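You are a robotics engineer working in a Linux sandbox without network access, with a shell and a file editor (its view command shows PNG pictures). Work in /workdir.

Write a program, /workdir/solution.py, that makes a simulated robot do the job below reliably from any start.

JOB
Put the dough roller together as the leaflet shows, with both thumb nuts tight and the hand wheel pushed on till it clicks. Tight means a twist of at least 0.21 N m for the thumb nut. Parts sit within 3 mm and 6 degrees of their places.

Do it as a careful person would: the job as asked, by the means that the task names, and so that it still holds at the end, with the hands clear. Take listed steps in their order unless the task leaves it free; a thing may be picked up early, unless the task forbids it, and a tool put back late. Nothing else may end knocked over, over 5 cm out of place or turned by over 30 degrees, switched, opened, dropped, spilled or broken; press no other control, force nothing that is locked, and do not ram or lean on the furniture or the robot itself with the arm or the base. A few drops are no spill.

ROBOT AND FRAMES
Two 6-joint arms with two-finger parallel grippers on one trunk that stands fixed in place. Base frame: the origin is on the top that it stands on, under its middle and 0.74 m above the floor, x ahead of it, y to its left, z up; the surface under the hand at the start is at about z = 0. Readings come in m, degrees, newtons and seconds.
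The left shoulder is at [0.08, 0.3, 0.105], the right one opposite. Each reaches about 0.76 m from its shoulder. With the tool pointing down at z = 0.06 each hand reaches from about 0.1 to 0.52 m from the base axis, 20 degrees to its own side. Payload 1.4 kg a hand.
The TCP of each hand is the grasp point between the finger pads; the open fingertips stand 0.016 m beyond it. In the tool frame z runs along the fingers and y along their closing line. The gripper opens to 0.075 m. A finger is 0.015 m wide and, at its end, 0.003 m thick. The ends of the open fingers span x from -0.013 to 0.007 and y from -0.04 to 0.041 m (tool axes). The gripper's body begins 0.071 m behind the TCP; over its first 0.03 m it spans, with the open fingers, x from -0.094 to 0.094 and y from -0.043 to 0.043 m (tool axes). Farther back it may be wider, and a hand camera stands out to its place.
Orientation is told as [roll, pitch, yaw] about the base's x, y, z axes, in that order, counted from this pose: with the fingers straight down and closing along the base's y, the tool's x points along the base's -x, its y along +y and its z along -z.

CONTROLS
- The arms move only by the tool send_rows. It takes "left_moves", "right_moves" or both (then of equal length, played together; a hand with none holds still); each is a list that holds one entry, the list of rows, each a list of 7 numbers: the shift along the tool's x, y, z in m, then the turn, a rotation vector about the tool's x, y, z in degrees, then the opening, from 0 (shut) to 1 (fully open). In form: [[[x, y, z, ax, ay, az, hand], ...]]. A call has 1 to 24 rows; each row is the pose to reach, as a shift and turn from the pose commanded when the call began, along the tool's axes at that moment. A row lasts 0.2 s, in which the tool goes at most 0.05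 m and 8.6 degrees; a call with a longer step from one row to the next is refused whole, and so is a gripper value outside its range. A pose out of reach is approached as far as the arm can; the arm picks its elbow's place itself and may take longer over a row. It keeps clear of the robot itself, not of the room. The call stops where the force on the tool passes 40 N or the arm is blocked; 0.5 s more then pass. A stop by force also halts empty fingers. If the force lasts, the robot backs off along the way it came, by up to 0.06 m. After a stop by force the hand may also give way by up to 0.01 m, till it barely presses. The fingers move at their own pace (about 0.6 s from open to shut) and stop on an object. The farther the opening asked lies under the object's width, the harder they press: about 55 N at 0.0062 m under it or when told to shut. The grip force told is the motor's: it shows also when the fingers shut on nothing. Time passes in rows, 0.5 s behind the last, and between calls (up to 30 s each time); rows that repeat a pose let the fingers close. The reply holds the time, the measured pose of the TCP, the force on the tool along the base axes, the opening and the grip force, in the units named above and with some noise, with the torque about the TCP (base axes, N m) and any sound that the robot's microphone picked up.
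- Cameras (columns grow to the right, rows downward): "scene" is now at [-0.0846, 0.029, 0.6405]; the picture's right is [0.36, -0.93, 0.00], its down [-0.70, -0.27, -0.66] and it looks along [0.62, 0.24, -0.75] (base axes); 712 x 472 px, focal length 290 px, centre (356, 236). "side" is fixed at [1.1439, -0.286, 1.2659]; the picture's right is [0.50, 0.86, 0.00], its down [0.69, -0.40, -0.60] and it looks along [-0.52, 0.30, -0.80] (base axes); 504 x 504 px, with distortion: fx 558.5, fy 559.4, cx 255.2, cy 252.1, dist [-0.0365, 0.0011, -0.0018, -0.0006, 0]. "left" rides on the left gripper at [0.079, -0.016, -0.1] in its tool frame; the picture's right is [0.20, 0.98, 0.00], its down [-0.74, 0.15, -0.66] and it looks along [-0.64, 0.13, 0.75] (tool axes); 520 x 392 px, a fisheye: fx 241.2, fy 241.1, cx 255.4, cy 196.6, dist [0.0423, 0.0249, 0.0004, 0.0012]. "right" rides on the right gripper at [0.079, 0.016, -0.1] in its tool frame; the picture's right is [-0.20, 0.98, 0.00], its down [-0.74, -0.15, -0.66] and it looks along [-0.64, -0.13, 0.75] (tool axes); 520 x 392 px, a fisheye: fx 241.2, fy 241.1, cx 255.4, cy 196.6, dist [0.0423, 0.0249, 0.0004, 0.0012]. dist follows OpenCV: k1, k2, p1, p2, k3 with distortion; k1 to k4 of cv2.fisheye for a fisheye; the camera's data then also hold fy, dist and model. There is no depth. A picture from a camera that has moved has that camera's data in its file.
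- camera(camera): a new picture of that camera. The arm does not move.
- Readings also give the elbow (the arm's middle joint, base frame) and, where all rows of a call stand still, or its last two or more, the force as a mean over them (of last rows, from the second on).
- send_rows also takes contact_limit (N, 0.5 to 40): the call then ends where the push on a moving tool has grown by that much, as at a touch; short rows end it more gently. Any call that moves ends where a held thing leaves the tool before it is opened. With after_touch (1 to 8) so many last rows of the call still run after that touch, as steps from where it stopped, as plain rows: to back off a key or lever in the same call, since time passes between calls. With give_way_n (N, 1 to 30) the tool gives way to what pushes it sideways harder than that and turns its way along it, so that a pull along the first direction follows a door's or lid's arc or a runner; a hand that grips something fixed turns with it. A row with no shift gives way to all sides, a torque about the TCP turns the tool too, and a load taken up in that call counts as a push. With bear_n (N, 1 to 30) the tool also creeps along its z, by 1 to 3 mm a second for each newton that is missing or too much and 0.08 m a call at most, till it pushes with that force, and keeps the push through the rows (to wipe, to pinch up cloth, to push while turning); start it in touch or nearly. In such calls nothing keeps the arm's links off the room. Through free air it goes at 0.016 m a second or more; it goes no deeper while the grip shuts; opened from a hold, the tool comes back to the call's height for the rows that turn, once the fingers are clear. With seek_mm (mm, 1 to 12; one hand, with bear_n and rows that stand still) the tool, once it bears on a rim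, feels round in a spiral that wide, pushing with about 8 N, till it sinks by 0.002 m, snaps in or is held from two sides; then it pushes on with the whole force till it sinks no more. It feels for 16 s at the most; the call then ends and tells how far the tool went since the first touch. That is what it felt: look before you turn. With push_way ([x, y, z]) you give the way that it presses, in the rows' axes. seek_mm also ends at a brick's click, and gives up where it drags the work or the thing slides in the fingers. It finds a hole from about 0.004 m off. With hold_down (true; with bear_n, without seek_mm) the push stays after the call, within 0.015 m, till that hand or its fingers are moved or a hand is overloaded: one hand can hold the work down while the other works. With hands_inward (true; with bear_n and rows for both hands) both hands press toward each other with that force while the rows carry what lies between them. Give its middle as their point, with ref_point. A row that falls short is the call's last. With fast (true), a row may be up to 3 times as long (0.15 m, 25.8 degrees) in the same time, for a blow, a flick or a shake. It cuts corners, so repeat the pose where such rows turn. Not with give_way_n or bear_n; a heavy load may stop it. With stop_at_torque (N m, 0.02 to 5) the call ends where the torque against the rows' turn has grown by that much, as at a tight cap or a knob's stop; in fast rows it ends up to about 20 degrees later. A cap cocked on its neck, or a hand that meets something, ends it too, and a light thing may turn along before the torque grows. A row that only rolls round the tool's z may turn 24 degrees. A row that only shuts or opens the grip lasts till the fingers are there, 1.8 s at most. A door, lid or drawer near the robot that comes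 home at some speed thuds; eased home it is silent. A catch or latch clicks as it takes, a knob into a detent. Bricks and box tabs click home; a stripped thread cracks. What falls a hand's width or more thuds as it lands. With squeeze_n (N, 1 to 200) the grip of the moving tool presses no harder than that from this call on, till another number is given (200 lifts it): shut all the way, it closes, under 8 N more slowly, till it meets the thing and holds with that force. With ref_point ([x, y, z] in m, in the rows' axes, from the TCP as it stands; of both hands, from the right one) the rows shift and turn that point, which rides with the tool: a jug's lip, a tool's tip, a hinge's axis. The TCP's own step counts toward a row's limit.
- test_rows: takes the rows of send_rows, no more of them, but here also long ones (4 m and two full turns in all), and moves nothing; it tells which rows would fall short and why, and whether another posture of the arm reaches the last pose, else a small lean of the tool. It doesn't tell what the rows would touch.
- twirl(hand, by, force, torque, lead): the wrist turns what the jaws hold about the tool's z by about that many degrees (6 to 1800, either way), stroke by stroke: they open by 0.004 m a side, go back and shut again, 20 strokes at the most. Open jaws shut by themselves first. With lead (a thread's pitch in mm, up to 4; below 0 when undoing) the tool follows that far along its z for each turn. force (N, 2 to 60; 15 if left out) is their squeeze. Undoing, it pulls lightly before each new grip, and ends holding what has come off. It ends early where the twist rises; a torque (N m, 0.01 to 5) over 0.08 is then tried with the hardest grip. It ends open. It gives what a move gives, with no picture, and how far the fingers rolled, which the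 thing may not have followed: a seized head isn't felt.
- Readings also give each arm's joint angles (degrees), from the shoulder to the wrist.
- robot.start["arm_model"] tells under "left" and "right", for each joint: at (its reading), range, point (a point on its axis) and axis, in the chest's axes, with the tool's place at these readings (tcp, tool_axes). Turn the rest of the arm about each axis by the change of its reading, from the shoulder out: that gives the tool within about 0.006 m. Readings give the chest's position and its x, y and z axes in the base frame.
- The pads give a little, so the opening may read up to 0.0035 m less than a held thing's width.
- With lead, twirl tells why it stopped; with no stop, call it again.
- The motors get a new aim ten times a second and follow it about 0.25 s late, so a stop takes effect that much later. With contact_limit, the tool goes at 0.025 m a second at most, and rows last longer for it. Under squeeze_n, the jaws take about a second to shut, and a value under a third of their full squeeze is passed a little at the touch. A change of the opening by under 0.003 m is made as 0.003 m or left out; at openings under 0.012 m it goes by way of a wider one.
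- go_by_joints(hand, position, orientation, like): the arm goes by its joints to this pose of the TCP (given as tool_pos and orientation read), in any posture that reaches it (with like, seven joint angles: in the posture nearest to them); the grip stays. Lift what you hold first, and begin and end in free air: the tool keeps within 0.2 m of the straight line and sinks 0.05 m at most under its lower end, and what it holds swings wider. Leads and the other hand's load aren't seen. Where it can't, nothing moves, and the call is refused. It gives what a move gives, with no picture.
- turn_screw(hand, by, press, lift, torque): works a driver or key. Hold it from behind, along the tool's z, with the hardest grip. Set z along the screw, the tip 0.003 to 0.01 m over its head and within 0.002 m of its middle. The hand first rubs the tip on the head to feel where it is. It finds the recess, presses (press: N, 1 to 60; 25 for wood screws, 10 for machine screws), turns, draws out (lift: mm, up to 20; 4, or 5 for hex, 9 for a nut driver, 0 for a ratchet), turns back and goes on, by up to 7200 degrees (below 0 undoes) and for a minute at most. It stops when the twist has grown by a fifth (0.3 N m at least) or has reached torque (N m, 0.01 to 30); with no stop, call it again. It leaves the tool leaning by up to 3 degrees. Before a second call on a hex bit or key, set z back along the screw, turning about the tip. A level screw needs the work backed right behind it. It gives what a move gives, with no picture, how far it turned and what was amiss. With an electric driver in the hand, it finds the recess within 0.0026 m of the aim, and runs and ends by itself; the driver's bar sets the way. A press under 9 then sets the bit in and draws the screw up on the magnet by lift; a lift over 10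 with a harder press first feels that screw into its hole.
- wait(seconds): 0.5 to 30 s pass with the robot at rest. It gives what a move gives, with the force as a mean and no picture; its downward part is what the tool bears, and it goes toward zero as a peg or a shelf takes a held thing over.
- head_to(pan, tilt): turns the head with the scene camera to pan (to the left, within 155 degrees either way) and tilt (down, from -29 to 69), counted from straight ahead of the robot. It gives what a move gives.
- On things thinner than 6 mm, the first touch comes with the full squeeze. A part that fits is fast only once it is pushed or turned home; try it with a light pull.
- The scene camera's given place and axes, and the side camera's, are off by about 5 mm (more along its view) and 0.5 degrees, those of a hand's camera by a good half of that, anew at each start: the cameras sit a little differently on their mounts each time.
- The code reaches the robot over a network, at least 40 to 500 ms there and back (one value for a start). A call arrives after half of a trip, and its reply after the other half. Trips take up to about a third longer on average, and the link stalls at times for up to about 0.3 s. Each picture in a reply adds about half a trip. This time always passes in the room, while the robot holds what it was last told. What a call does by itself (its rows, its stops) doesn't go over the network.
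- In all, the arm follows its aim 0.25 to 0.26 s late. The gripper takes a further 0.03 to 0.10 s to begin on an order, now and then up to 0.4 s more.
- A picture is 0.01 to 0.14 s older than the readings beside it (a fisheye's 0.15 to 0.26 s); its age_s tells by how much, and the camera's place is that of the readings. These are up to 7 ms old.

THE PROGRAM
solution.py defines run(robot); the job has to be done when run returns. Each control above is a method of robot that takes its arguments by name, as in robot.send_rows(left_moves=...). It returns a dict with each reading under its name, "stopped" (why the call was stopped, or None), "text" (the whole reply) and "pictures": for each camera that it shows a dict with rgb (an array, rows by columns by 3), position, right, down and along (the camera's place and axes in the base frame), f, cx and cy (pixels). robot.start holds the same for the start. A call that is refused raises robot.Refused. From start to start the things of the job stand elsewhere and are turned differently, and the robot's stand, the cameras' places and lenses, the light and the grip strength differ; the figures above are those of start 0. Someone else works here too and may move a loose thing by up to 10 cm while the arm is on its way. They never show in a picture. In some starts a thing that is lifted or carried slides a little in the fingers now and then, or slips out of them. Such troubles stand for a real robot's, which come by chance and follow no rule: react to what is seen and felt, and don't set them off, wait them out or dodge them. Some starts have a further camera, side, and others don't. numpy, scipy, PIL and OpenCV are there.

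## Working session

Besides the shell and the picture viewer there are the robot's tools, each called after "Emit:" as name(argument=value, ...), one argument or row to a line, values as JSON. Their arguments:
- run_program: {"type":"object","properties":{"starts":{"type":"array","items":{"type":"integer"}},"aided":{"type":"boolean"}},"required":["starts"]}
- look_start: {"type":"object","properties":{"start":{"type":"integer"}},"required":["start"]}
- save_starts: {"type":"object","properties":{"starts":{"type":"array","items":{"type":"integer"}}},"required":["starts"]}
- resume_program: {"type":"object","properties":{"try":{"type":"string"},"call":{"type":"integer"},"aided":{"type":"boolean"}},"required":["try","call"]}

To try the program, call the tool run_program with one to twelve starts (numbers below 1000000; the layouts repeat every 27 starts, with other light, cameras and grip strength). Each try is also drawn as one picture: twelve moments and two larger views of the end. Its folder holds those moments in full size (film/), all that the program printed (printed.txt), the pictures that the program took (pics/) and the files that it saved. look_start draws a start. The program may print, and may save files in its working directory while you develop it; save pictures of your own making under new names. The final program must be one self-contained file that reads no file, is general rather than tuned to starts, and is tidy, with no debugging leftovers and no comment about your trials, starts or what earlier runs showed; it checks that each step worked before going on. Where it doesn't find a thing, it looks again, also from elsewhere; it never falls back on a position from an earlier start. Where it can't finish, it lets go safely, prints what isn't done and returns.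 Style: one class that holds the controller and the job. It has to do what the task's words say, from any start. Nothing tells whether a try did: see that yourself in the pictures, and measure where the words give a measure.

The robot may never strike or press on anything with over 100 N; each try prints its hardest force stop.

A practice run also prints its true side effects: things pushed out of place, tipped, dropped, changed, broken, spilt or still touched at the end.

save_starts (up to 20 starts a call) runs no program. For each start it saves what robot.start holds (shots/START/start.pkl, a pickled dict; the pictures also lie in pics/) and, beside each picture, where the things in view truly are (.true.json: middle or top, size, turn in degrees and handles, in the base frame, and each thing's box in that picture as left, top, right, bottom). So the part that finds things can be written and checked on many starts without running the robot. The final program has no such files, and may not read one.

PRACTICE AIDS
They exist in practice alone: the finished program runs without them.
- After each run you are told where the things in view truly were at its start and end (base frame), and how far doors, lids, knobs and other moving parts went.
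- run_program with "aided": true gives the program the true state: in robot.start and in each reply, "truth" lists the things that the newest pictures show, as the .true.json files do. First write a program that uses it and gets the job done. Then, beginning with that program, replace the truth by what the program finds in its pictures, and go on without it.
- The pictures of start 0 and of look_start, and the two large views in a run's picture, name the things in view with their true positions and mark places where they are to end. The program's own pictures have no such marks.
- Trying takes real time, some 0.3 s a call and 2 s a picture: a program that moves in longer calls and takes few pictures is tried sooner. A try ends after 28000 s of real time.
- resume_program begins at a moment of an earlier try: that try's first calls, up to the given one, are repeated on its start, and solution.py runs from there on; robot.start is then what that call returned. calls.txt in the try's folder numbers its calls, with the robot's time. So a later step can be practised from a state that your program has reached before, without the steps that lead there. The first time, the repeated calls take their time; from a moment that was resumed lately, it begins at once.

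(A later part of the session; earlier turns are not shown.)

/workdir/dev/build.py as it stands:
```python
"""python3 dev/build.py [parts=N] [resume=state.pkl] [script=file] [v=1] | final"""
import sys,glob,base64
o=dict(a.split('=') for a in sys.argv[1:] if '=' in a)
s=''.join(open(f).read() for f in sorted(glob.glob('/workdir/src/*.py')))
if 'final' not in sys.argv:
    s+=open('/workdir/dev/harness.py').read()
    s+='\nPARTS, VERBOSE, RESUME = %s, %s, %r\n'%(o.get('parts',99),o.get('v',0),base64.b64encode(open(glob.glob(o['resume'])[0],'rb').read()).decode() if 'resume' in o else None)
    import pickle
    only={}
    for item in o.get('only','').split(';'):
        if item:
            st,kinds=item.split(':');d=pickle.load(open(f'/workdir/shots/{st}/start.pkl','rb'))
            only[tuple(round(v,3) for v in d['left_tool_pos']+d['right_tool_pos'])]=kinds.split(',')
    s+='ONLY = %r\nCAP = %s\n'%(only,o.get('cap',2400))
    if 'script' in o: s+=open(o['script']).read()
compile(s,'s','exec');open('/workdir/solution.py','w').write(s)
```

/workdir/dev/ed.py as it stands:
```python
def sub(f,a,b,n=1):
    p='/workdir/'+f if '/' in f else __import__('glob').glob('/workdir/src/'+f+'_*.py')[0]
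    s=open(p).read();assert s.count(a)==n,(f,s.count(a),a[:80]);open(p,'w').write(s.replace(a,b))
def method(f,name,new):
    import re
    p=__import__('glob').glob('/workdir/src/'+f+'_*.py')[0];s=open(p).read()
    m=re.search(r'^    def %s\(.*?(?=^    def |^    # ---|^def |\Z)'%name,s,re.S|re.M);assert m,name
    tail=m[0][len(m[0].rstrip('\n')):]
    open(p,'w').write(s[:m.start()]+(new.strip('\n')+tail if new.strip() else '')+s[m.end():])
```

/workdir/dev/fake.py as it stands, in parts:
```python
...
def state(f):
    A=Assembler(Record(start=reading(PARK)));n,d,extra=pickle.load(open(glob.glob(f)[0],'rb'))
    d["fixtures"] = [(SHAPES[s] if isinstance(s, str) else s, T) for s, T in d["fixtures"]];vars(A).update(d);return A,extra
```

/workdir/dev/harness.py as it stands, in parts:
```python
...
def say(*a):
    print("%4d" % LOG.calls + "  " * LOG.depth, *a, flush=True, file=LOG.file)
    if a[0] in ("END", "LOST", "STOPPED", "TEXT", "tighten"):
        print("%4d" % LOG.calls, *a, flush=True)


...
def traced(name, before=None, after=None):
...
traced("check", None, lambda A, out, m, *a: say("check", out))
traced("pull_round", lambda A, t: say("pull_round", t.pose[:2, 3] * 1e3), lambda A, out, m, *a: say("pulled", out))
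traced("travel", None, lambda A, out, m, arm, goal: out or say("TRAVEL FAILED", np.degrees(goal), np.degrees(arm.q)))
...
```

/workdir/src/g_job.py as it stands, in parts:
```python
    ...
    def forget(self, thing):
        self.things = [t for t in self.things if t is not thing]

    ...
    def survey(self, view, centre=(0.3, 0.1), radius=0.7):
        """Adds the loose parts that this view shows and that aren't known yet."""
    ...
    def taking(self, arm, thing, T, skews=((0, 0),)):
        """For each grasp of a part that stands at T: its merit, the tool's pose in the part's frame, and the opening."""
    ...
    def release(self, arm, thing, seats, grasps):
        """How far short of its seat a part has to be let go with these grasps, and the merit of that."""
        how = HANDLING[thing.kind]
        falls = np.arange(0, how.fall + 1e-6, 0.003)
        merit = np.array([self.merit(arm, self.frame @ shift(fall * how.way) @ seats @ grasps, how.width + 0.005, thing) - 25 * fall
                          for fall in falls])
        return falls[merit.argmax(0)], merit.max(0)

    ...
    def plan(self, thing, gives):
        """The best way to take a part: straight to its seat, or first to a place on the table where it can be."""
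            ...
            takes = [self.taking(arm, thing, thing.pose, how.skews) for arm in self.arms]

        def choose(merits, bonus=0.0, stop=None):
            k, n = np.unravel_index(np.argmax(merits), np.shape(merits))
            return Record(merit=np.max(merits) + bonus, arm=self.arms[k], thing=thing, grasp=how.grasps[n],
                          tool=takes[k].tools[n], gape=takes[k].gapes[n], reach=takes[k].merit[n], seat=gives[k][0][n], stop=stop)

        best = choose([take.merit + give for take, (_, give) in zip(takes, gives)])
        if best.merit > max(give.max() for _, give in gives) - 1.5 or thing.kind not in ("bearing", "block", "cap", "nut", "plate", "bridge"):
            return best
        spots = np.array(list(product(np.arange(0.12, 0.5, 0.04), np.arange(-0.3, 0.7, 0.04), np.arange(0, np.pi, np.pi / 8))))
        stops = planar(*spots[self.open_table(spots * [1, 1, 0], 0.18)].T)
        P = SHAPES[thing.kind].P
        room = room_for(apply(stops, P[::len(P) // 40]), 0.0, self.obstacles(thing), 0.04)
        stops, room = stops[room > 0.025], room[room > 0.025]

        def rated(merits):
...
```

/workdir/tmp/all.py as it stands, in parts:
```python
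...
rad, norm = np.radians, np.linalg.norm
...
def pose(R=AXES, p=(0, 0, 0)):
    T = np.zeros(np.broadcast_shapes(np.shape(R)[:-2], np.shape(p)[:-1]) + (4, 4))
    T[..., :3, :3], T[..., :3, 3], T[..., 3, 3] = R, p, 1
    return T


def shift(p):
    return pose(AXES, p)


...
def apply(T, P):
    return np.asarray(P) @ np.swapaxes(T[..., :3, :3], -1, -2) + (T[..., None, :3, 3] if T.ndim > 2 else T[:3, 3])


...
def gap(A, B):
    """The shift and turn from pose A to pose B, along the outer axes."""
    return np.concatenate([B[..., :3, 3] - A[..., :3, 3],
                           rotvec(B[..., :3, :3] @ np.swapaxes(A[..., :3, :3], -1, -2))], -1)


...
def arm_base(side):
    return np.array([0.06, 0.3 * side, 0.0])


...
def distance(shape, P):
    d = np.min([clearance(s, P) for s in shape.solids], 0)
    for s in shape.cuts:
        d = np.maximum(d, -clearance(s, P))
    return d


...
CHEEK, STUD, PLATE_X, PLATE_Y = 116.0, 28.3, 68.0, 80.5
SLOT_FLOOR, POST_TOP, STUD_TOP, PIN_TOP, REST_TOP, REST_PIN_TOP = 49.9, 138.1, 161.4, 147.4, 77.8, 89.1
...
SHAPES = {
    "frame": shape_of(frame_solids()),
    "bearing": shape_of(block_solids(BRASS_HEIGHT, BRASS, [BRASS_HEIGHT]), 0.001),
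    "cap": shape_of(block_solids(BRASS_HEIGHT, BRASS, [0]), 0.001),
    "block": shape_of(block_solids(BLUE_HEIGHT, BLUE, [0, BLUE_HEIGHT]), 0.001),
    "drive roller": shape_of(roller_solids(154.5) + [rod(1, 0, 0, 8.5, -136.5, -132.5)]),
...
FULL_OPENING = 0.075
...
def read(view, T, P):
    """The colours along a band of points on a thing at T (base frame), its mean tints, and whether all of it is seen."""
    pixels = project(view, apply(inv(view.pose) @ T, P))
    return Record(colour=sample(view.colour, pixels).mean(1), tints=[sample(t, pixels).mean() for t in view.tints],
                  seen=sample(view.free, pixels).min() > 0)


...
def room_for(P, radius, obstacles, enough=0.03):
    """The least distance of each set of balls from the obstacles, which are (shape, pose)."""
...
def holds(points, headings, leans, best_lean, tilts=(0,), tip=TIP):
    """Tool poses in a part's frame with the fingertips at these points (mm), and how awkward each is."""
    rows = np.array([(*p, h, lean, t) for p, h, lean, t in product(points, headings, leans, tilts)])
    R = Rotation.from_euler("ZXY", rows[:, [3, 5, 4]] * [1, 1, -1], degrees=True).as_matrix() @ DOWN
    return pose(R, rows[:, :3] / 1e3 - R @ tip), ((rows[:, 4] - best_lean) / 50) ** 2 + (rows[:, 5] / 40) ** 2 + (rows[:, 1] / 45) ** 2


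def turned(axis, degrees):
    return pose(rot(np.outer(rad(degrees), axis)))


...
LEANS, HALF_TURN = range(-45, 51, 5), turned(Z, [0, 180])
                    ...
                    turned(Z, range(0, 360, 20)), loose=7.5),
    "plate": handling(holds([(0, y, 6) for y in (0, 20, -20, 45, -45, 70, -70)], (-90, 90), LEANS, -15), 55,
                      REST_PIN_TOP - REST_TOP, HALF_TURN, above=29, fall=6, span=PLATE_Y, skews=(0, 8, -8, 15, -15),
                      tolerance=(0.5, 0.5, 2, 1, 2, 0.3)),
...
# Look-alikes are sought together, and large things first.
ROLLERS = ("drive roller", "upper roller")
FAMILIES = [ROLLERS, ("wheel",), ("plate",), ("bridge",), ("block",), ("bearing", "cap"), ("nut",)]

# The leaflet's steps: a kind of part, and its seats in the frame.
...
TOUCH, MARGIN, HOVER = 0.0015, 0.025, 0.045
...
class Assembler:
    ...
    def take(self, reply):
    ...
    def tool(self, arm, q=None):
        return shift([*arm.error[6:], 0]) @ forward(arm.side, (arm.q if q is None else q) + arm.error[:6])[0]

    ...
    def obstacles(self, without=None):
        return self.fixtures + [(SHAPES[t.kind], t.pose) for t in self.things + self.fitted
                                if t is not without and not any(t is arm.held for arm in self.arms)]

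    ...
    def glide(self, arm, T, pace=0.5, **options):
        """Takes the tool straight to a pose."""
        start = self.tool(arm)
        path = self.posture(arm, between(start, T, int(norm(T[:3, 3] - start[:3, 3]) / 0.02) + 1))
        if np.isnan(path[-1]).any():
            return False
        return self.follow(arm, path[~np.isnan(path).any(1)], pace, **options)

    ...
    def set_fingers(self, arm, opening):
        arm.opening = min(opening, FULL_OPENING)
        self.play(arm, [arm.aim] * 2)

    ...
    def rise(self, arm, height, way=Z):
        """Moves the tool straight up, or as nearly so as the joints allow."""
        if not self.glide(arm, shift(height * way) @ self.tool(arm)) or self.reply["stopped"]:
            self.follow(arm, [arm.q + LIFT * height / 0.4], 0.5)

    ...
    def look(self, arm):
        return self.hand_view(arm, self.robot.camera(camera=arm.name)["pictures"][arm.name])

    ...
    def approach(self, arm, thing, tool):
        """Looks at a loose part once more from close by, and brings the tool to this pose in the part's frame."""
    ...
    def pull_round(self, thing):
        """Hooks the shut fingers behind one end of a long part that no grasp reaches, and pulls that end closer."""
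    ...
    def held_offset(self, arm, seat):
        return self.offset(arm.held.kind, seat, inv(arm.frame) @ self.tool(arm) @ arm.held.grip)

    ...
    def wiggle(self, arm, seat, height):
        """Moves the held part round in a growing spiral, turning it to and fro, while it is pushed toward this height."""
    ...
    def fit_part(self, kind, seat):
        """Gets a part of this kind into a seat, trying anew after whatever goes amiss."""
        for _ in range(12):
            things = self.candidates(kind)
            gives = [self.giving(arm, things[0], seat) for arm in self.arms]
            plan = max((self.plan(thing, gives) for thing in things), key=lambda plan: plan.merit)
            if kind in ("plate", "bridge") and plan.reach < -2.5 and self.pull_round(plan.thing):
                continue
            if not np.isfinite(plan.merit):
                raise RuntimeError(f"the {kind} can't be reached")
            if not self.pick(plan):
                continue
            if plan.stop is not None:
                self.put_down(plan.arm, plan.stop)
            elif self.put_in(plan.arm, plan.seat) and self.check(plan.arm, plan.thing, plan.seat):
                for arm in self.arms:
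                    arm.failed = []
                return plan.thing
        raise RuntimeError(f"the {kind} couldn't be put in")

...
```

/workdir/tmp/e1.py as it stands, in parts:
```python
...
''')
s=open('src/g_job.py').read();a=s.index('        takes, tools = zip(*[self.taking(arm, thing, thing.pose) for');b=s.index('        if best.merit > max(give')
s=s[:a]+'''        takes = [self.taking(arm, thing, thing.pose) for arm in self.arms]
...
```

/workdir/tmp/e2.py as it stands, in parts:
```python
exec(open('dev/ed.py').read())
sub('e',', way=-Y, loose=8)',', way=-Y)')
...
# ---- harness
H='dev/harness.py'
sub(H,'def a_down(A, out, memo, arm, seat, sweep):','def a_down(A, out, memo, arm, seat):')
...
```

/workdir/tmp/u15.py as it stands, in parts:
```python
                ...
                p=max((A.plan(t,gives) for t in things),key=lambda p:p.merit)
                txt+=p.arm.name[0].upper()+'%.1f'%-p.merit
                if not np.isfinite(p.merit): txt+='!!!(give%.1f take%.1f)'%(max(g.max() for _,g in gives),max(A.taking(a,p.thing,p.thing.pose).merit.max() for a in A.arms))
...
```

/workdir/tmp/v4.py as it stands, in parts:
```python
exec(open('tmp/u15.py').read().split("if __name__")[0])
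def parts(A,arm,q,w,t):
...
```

```bash
cd /workdir; cat > tmp/e3.py <<'E'
exec(open('dev/ed.py').read())
sub('e','above=29, fall=6,','above=29, fall=9,')
sub('e','holds([(0, y, 6) for y in (0, 20, -20, 45, -45, 70, -70)]','holds([(0, y, 7) for y in (0, 20, -20, 45, -45, 70, -70)]')
sub('e','REST_PIN_TOP - REST_TOP, HALF_TURN, above=29, fall=9, span=PLATE_Y, skews=(0, 8, -8, 15, -15),\n                      tolerance','REST_PIN_TOP - REST_TOP, (turned(Y, [0, 5])[:, None] @ HALF_TURN).reshape(-1, 4, 4), above=29, fall=9,\n                      span=PLATE_Y, turn_cost=np.repeat([0, 1.5], 2), skews=(0, 8, -8, 15, -15), tolerance')
sub('g','how.width + 0.005, thing)','how.width + 0.004, thing)')
method('h','pull_round','''
    def shove(self, thing):
        """Pushes a part that no grasp reaches to a better place, with the shut fingers. False if that can't be done."""
        merit, arm, start, end = max(self.shoves(thing), key=lambda way: way[0], default=[-np.inf] * 4)
        if not np.isfinite(merit):
            return False
        arm.opening = 0.012
        if self.approach(arm, thing, start):
            self.glide(arm, thing.pose @ end, 0.2, free=False)
            self.rise(arm, 0.08)
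            self.forget(thing)
            self.set_fingers(arm, FULL_OPENING)
            self.survey(self.look(arm), thing.pose[:3, 3], 0.2)
        arm.failed.append(thing.pose @ start)
        return True
''')
open('src/g_job.py','a').write('''
    def shoves(self, thing):
        """Ways to push a part over the table by one of its sides: merit, arm, and the tool's first and last pose."""
        shape = SHAPES[thing.kind]
        for face, slant in product(range(0, 360, 90), (0, 25, -25)):
            inward, way = turned(Z, [face, face + slant])[:, :3, 0]
            places = thing.pose @ shift(np.outer([0.02, 0.04, 0.06], way))
            if room_for(apply(places, shape.P[::10]), 0.0, self.obstacles(thing)).min() < 0.008:
                continue
            reach = min(norm(places[-1, :3, 3] - arm_base(arm.side)) for arm in self.arms)
            gain = max(-4, *(self.taking(arm, thing, places[-1]).merit.max() for arm in self.arms)) - 20 * abs(reach - 0.35)
            ray = 0.008 * Z - np.outer(np.arange(0, 0.15, 0.001), inward)
            tools, _ = holds([1e3 * ray[np.argmax(distance(shape, ray) > 0.017)]], range(0, 360, 30), (0, 20, 40), 0, (0, 20, -20))
            tools = shift([[HOVER * Z], [0 * Z], [0.07 * way]]) @ tools
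            for arm in self.arms:
                merit = self.merit(arm, thing.pose @ tools, 0.012, thing).min(0) + 2 * (tools[1, :, :3, 2] @ -Z)
                yield merit.max() + gain - abs(slant) / 50, arm, *tools[1:, merit.argmax()]
''')
sub('h','if kind in ("plate", "bridge") and plan.reach < -2.5 and self.pull_round(plan.thing):','if kind not in ON_STANDS and plan.reach < -2.5 and self.shove(plan.thing):')
sub('g','or thing.kind not in ("bearing", "block", "cap", "nut", "plate", "bridge"):','or thing.kind in ON_STANDS:')
sub('g','reach=takes[k].merit[n], seat=gives[k][0][n], stop=stop)','seat=gives[k][0][n], stop=stop,\n                          reach=max((take.merit - how.cost / 4).max() for take in takes))')
sub('e','ROLLERS = ("drive roller", "upper roller")\n','ROLLERS = ("drive roller", "upper roller")\nON_STANDS = (*ROLLERS, "wheel")\n')
sub('dev/harness.py','traced("pull_round", lambda A, t: say("pull_round",','traced("shove", lambda A, t: say("shove",')
sub('tmp/u15.py',"                txt+=p.arm.name[0]","""                if kind not in ON_STANDS and p.reach<-2.5:
                    m,arm,a,b=max(A.shoves(p.thing),key=lambda w:w[0],default=[-np.inf]*4)
                    if np.isfinite(m): p.thing.pose=p.thing.pose@shift((b-a)[:3,3]*6/7);txt+='S%s%.1f(%d,%d)>'%(arm.name[0],m,*p.thing.pose[:2,3]*1e3);continue
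                txt+=p.arm.name[0]""")
E
python3 tmp/e3.py; (python3 tmp/u15.py 19 26 1 25 0  > tmp/o1.txt &  python3 tmp/u15.py 6 7 8 13 15 16 17 20 > tmp/o2.txt; wait); cat tmp/o1.txt; cut -d' ' -f1,14- tmp/o2.txt
```

```text
19 9s bea:L1.7 bea:L4.6k14(r-2.4)>L0.7 dri:L1.9y1 blo:R2.3>L0.7 blo:L2.3k19 upp:L0.9y3 cap:Sl-3.0(99,-122)>R4.7>L3.2 cap:?-0.4 bri:Sl-8.8(681,449)>Sl-8.8(692,390)>L5.7k29y25(r-2.4)>R1.7 nut:L0.2 nut:R2.1>L0.0 pla:R2.6y-20 pla:R2.8>L1.2 whe:L4.0
26 10s bea:R2.2>L0.7 bea:Sr-8.2(139,-286)>Sr-7.8(151,-345)>R3.1k14 dri:L0.2y-1 blo:L0.5 blo:R1.5 upp:L0.1y-3 cap:L3.0 cap:R0.6 bri:L1.7y-25 nut:L0.4 nut:R0.1 pla:R3.1>L1.6 pla:R2.9y20>L1.2 whe:R1.6
1 6s bea:L0.7 bea:R1.2 dri:L0.2y-1 blo:L0.5 blo:L1.6 upp:L0.1y-3 cap:L3.6 cap:L0.8 bri:L3.0y25 nut:L0.0 nut:L0.1 pla:L2.3 pla:Sr-3.6(567,-81)>L4.1y45>L1.2 whe:R0.9
25 6s bea:R2.2>L0.7 bea:R1.8 dri:L0.2y-1 blo:L0.5 blo:R0.9 upp:L0.1y-2 cap:L3.6 cap:R0.6 bri:L2.3y-25 nut:L0.2 nut:L0.3 pla:L2.7y20 pla:Sr-3.8(604,-59)>L3.8y20>L1.2 whe:R0.9
0 6s bea:L0.7 bea:L0.8 dri:?-0.2 blo:R2.1>L0.5 blo:L1.9>L0.3 upp:?-0.1 cap:L2.6 cap:L0.4 bri:L4.6>L3.0y55 nut:L0.0 nut:R1.5>L0.0 pla:L1.7 pla:L4.8k14y20>L1.2 whe:L0.9
6 pla:L3.7y20 pla:R3.0>L1.2 whe:?-0.9
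7 pla:L5.8 pla:R4.8k14>L1.2 whe:R0.9
8 pla:R6.5y20 pla:R2.7 whe:R0.9
13 pla:R5.8y20 pla:R4.5k15y-45>L1.2 whe:R0.9
15 pla:L8.7y-70 pla:R3.2y-20>L1.2 whe:R1.6
16 pla:L4.9y20 pla:R3.3 whe:R0.9
17 pla:R4.8>L3.3y-20 pla:R3.8k7y-20>L1.2 whe:R0.9
20 pla:R4.2y-20 pla:R1.9 whe:R0.9
```

```bash
cd /workdir; cat > tmp/v6.py <<'E'
exec(open('dev/fake.py').read())
for f in ('runs/025_start2/s0025_put*','runs/025_start3/s009*_put*'):
    A,(n,seat)=state(f);arm=A.arms[n=='right']
    def fol(arm,path,*a,**k): print((gap(arm.frame@seat,A.tool(arm,np.array(path))@arm.held.grip)*([1e3]*3+[57.3]*3)).round(1)[[0,3,10,20,30,35,38,40]])
    A.follow=fol;A.wiggle(arm,seat,.01);print(A.held_offset(arm,seat))
E
python3 tmp/v6.py; python3 -m pyflakes tmp/all.py 2>/dev/null; python3 dev/build.py cap=2600
```

```text
[[ 1.9  0.4 10.   0.   0.  -0. ]
 [-1.1  2.1 10.  -0.   0.   0.5]
 [ 3.4  0.6 10.   0.  -0.  -0.5]
 [ 4.8  0.9 10.  -0.   0.   1.1]
 [ 6.2  1.1 10.   0.  -0.  -1.1]
 [-6.7 -1.2 10.  -0.   0.   1.4]
 [ 1.3 -2.4 10.  -0.   0.   0.5]
 [-0.   0.  10.   0.   0.  -0. ]]
(np.float64(-0.09101696900957498), np.float64(0.7060962940805684))
[[  3.   -9.7  -0.   -0.    0.    0. ]
 [  0.3 -10.    2.3  -0.1  -0.    0.5]
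 [  4.4  -9.6  -0.    0.1   0.   -0.5]
 [  5.9  -9.4  -0.   -0.2  -0.    1.1]
 [  7.3  -9.3  -0.    0.2   0.   -1.1]
 [ -5.7 -10.7  -0.   -0.2  -0.    1.4]
 [  1.9  -9.8  -2.6  -0.1  -0.    0.5]
 [  1.1  -9.9  -0.   -0.    0.    0. ]]
(np.float64(0.19945271369028897), np.float64(0.045894676361275685))
```

Emit:
run_program(
  starts=[0,1,2,4,7,8,13,15,19,23,25,26],
)

```text
start 0: the program ran to its end; ended at 2115 s after 944 calls; force stops 2, the hardest at 59 N; side effects: none; picture: runs/027_start0/film.png
truly, at the start (base frame, m): 
truly, at the end (base frame, m): bronze bush middle [0.385, 0.376, 0.06], turned 94.0 degrees; bronze bush middle [0.399, 0.145, 0.127], turned -87.0 degrees; gap block middle [0.399, 0.145, 0.094], turned 93.0 degrees; bronze bush middle [0.399, 0.145, 0.06], turned -87.0 degrees; bronze bush middle [0.385, 0.376, 0.127], turned -86.0 degrees; gap block middle [0.385, 0.376, 0.094], turned -86.0 degrees; long roller middle [0.392, 0.256, 0.069], turned 4.0 degrees; short roller middle [0.392, 0.266, 0.116], turned 4.0 degrees; top bridge middle [0.392, 0.26, 0.149], turned -86.0 degrees; feed board middle [0.46, 0.265, 0.084], turned 94.0 degrees; feed board middle [0.324, 0.256, 0.084], turned -86.0 degrees; thumb nut middle [0.428, 0.147, 0.155], turned 39.0 degrees; thumb nut middle [0.413, 0.377, 0.155], turned 174.0 degrees; hand wheel middle [0.402, 0.103, 0.069], turned 4.0 degrees; roller rest middle [0.205, 0.503, 0.011], turned -75.0 degrees
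 297 STOPPED send_rows stopped in row 4 (left hand): the force on the tool passed its limit at 40 N (the readings are from after the stop); the commanded pose is now the measured one
 610 STOPPED send_rows stopped in row 17 (left hand): the held thing left the tool; the commanded pose is now the measured one
 622 tighten 0.52
 819 tighten 0.49
 881 STOPPED send_rows stopped in row 4 (left hand): the force on the tool passed its limit at 59 N (the readings are from after the stop); the commanded pose is now the measured one
 940 TEXT send_rows heard: snap

start 1: the program ran to its end; ended at 1718 s after 741 calls; force stops 1, the hardest at 57 N; side effects: none; picture: runs/027_start1/film.png
truly, at the start (base frame, m): 
truly, at the end (base frame, m): bronze bush middle [0.391, 0.068, 0.06], turned -91.0 degrees; bronze bush middle [0.397, 0.299, 0.127], turned -91.0 degrees; gap block middle [0.391, 0.069, 0.094], turned -91.0 degrees; bronze bush middle [0.396, 0.299, 0.06], turned -91.0 degrees; bronze bush middle [0.391, 0.068, 0.127], turned -91.0 degrees; gap block middle [0.397, 0.299, 0.094], turned 89.0 degrees; long roller middle [0.394, 0.179, 0.069], turned -1.0 degrees; short roller middle [0.394, 0.189, 0.116], turned -1.0 degrees; top bridge middle [0.395, 0.183, 0.149], turned 89.0 degrees; feed board middle [0.462, 0.182, 0.084], turned -91.0 degrees; feed board middle [0.325, 0.184, 0.084], turned -91.0 degrees; thumb nut middle [0.424, 0.297, 0.155], turned -72.0 degrees; thumb nut middle [0.42, 0.067, 0.155], turned 98.0 degrees; hand wheel middle [0.391, 0.025, 0.069], turned -1.0 degrees; roller rest middle [0.302, 0.448, 0.011], turned -71.0 degrees
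 453 tighten 0.52
 609 tighten 0.6
 678 STOPPED send_rows stopped in row 4 (left hand): the force on the tool passed its limit at 57 N (the readings are from after the stop); the commanded pose is now the measured one
 737 TEXT send_rows heard: snap

start 2: the program ran to its end; ended at 630 s after 223 calls; force stops 0; side effects: none; picture: runs/027_start2/film.png
truly, at the start (base frame, m): 
truly, at the end (base frame, m): 
  23 STOPPED send_rows stopped in row 5 (left hand): the held thing left the tool; the commanded pose is now the measured one
  25 LOST bearing w 0.0 at [309.9  365.5  190.15]
Stopped: the bearing can't be reached. Not done: bearing, bearing, drive roller, block, block, upper roller, cap, cap, bridge, nut, nut, plate, plate, wheel.

start 4: the program ran to its end; ended at 2602 s after 1279 calls; force stops 0; side effects: dr board1 is still touched; picture: runs/027_start4/film.png
truly, at the start (base frame, m): 
truly, at the end (base frame, m): bronze bush middle [0.392, 0.306, 0.06], turned 95.0 degrees; bronze bush middle [0.411, 0.076, 0.127], turned -85.0 degrees; gap block middle [0.411, 0.076, 0.094], turned 95.0 degrees; bronze bush middle [0.411, 0.075, 0.06], turned -85.0 degrees; bronze bush middle [0.392, 0.306, 0.127], turned -85.0 degrees; gap block middle [0.392, 0.306, 0.094], turned 95.0 degrees; long roller middle [0.401, 0.186, 0.069], turned 5.0 degrees; short roller middle [0.401, 0.197, 0.116], turned 5.0 degrees; top bridge middle [0.402, 0.191, 0.149], turned 95.0 degrees; feed board middle [0.449, 0.187, 0.084], turned -85.0 degrees; feed board middle [0.472, 0.19, 0.113], turned -84.0 degrees; thumb nut middle [0.421, 0.308, 0.155], turned 92.0 degrees; thumb nut middle [0.439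, 0.078, 0.155], turned 109.0 degrees; hand wheel middle [0.506, -0.159, 0.052], turned -172.0 degrees; dough roller leaflet middle [0.628, 0.425, 0.133], turned -85.0 degrees; roller rest middle [0.361, 0.447, 0.011], turned -84.0 degrees
 125 LOST block w 0.0 at [ 389.97 -347.74   35.75]
 500 STOPPED send_rows stopped in row 24 (left hand): the held thing left the tool; the commanded pose is now the measured one
 527 tighten 0.54
 718 tighten 0.55

start 7: the program ran to its end; ended at 1810 s after 877 calls; force stops 0; side effects: none; picture: runs/027_start7/film.png
truly, at the start (base frame, m): 
truly, at the end (base frame, m): 
 445 STOPPED send_rows stopped in row 11 (left hand): the held thing left the tool; the commanded pose is now the measured one
 487 tighten 0.64
 699 tighten 0.53
 771 STOPPED send_rows stopped in row 5 (left hand): the held thing left the tool; the commanded pose is now the measured one
 773 LOST plate w 0.0 at [370.58 107.47 121.29]
 873 TEXT send_rows heard: snap

start 8: the program ran to its end; ended at 1834 s after 827 calls; force stops 0; side effects: none; picture: runs/027_start8/film.png
truly, at the start (base frame, m): 
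truly, at the end (base frame, m): bronze bush middle [0.424, -0.028, 0.06], turned 83.0 degrees; bronze bush middle [0.453, 0.201, 0.127], turned 83.0 degrees; gap block middle [0.424, -0.028, 0.094], turned -97.0 degrees; bronze bush middle [0.453, 0.201, 0.06], turned -97.0 degrees; bronze bush middle [0.424, -0.028, 0.127], turned -97.0 degrees; gap block middle [0.452, 0.201, 0.094], turned 83.0 degrees; long roller middle [0.438, 0.083, 0.069], turned -7.0 degrees; short roller middle [0.438, 0.093, 0.116], turned -7.0 degrees; top bridge middle [0.438, 0.087, 0.149], turned -97.0 degrees; feed board middle [0.507, 0.078, 0.084], turned -97.0 degrees; feed board middle [0.371, 0.095, 0.084], turned -97.0 degrees; thumb nut middle [0.481, 0.197, 0.155], turned -68.0 degrees; thumb nut middle [0.452, -0.031, 0.155], turned 103.0 degrees; hand wheel middle [0.419, -0.07, 0.069], turned -7.0 degrees; roller rest middle [0.383, 0.421, 0.011], turned -80.0 degrees
 459 tighten 0.51
 666 tighten 0.5
 823 TEXT send_rows heard: snap

start 13: the program ran to its end; ended at 2603 s after 1226 calls; force stops 0; side effects: dr nut0 is still touched; picture: runs/027_start13/film.png
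truly, at the start (base frame, m): 
truly, at the end (base frame, m): bronze bush middle [0.454, 0.189, 0.06], turned 78.0 degrees; bronze bush middle [0.453, 0.189, 0.127], turned -103.0 degrees; gap block middle [0.453, 0.188, 0.094], turned 78.0 degrees; bronze bush middle [0.404, -0.036, 0.06], turned -103.0 degrees; bronze bush middle [0.404, -0.036, 0.127], turned -103.0 degrees; gap block middle [0.405, -0.036, 0.094], turned 79.0 degrees; long roller middle [0.428, 0.07, 0.069], turned -12.0 degrees; short roller middle [0.43, 0.08, 0.116], turned -12.0 degrees; top bridge middle [0.429, 0.076, 0.149], turned -103.0 degrees; feed board middle [0.386, -0.129, 0.006], turned -24.0 degrees; feed board middle [0.593, -0.184, 0.006], turned 108.0 degrees; thumb nut middle [0.486, 0.185, 0.181], turned 120.0 degrees; thumb nut middle [0.481, 0.182, 0.162], turned 94.0 degrees; hand wheel middle [0.43, -0.275, 0.052], turned 169.0 degrees; dough roller leaflet middle [0.693, 0.249, 0.133], turned -100.0 degrees; roller rest middle [0.433, 0.37, 0.011], turned -95.0 degrees

start 15: the program ran to its end; ended at 1850 s after 812 calls; force stops 0; side effects: none; picture: runs/027_start15/film.png
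truly, at the start (base frame, m): 
truly, at the end (base frame, m): bronze bush middle [0.452, 0.319, 0.06], turned -94.0 degrees; bronze bush middle [0.452, 0.319, 0.127], turned -94.0 degrees; gap block middle [0.452, 0.319, 0.094], turned 86.0 degrees; bronze bush middle [0.436, 0.089, 0.06], turned -94.0 degrees; bronze bush middle [0.436, 0.089, 0.127], turned -94.0 degrees; gap block middle [0.436, 0.088, 0.094], turned -94.0 degrees; long roller middle [0.444, 0.199, 0.069], turned -4.0 degrees; short roller middle [0.444, 0.21, 0.116], turned -4.0 degrees; top bridge middle [0.444, 0.204, 0.149], turned -94.0 degrees; feed board middle [0.567, 0.205, 0.01], turned 90.0 degrees; feed board middle [0.513, 0.199, 0.084], turned 86.0 degrees; thumb nut middle [0.48, 0.316, 0.155], turned -148.0 degrees; thumb nut middle [0.464, 0.087, 0.155], turned -95.0 degrees; hand wheel middle [0.446, -0.173, 0.052], turned -166.0 degrees; roller rest middle [0.399, 0.478, 0.011], turned -91.0 degrees
 510 tighten 0.48
 696 tighten 0.62
Stopped: the plate can't be reached. Not done: plate, wheel.

start 19: the program ran to its end; ended at 341 s after 153 calls; force stops 1, the hardest at 53 N; side effects: none; picture: runs/027_start19/film.png
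truly, at the start (base frame, m): 
truly, at the end (base frame, m): 
  34 STOPPED send_rows stopped in row 20 (left hand): the force on the tool passed its limit at 53 N (the readings are from after the stop); the commanded pose is now the measured one
  73 STOPPED send_rows stopped in row 6 (left hand): the held thing left the tool; the commanded pose is now the measured one
Stopped: the bearing can't be reached. Not done: bearing, drive roller, block, block, upper roller, cap, cap, bridge, nut, nut, plate, plate, wheel.

start 23: the program ran to its end; ended at 485 s after 186 calls; force stops 0; side effects: none; picture: runs/027_start23/film.png
truly, at the start (base frame, m): 
truly, at the end (base frame, m): 
Stopped: no bearing was found. Not done: bearing, drive roller, block, block, upper roller, cap, cap, bridge, nut, nut, plate, plate, wheel.

start 25: the program ran to its end; ended at 1878 s after 895 calls; force stops 0; side effects: none; picture: runs/027_start25/film.png
truly, at the start (base frame, m): 
truly, at the end (base frame, m): bronze bush middle [0.38, 0.004, 0.06], turned 83.0 degrees; bronze bush middle [0.408, 0.233, 0.127], turned -97.0 degrees; gap block middle [0.408, 0.233, 0.094], turned -97.0 degrees; bronze bush middle [0.408, 0.233, 0.06], turned 83.0 degrees; bronze bush middle [0.38, 0.004, 0.127], turned -97.0 degrees; gap block middle [0.38, 0.003, 0.094], turned -97.0 degrees; long roller middle [0.394, 0.114, 0.069], turned -7.0 degrees; short roller middle [0.395, 0.125, 0.116], turned -7.0 degrees; top bridge middle [0.394, 0.118, 0.149], turned -97.0 degrees; feed board middle [0.388, 0.12, 0.012], turned 83.0 degrees; feed board middle [0.327, 0.126, 0.084], turned -97.0 degrees; thumb nut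 middle [0.408, 0.001, 0.155], turned 73.0 degrees; thumb nut middle [0.436, 0.229, 0.155], turned 7.0 degrees; hand wheel middle [0.394, -0.224, 0.069], turned 162.0 degrees; roller rest middle [0.374, 0.397, 0.011], turned -116.0 degrees
  26 STOPPED send_rows stopped in row 5 (left hand): the held thing left the tool; the commanded pose is now the measured one
  29 LOST bearing w 0.0 at [419.88 234.48 186.88]
 457 tighten 0.52
 685 tighten 0.66
Stopped: the wheel can't be reached. Not done: wheel.

start 26: the program ran to its end; ended at 172 s after 66 calls; force stops 0; side effects: none; picture: runs/027_start26/film.png
truly, at the start (base frame, m): 
truly, at the end (base frame, m): 
Stopped: the bearing can't be reached. Not done: bearing, drive roller, block, block, upper roller, cap, cap, bridge, nut, nut, plate, plate, wheel.
```

```bash
cd /workdir && ls && wc -l src/*
```

```text
dev
pics
runs
shots
solution.py
src
start0
tmp
  136 src/a_geom.py
  134 src/b_shape.py
   80 src/c_models.py
  289 src/d_vision.py
  114 src/e_hand.py
  287 src/f_control.py
  202 src/g_job.py
  390 src/h_work.py
 1632 total
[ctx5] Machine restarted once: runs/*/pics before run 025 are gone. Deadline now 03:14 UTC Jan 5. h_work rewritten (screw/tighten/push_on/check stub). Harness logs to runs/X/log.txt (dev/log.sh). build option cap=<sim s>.
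```

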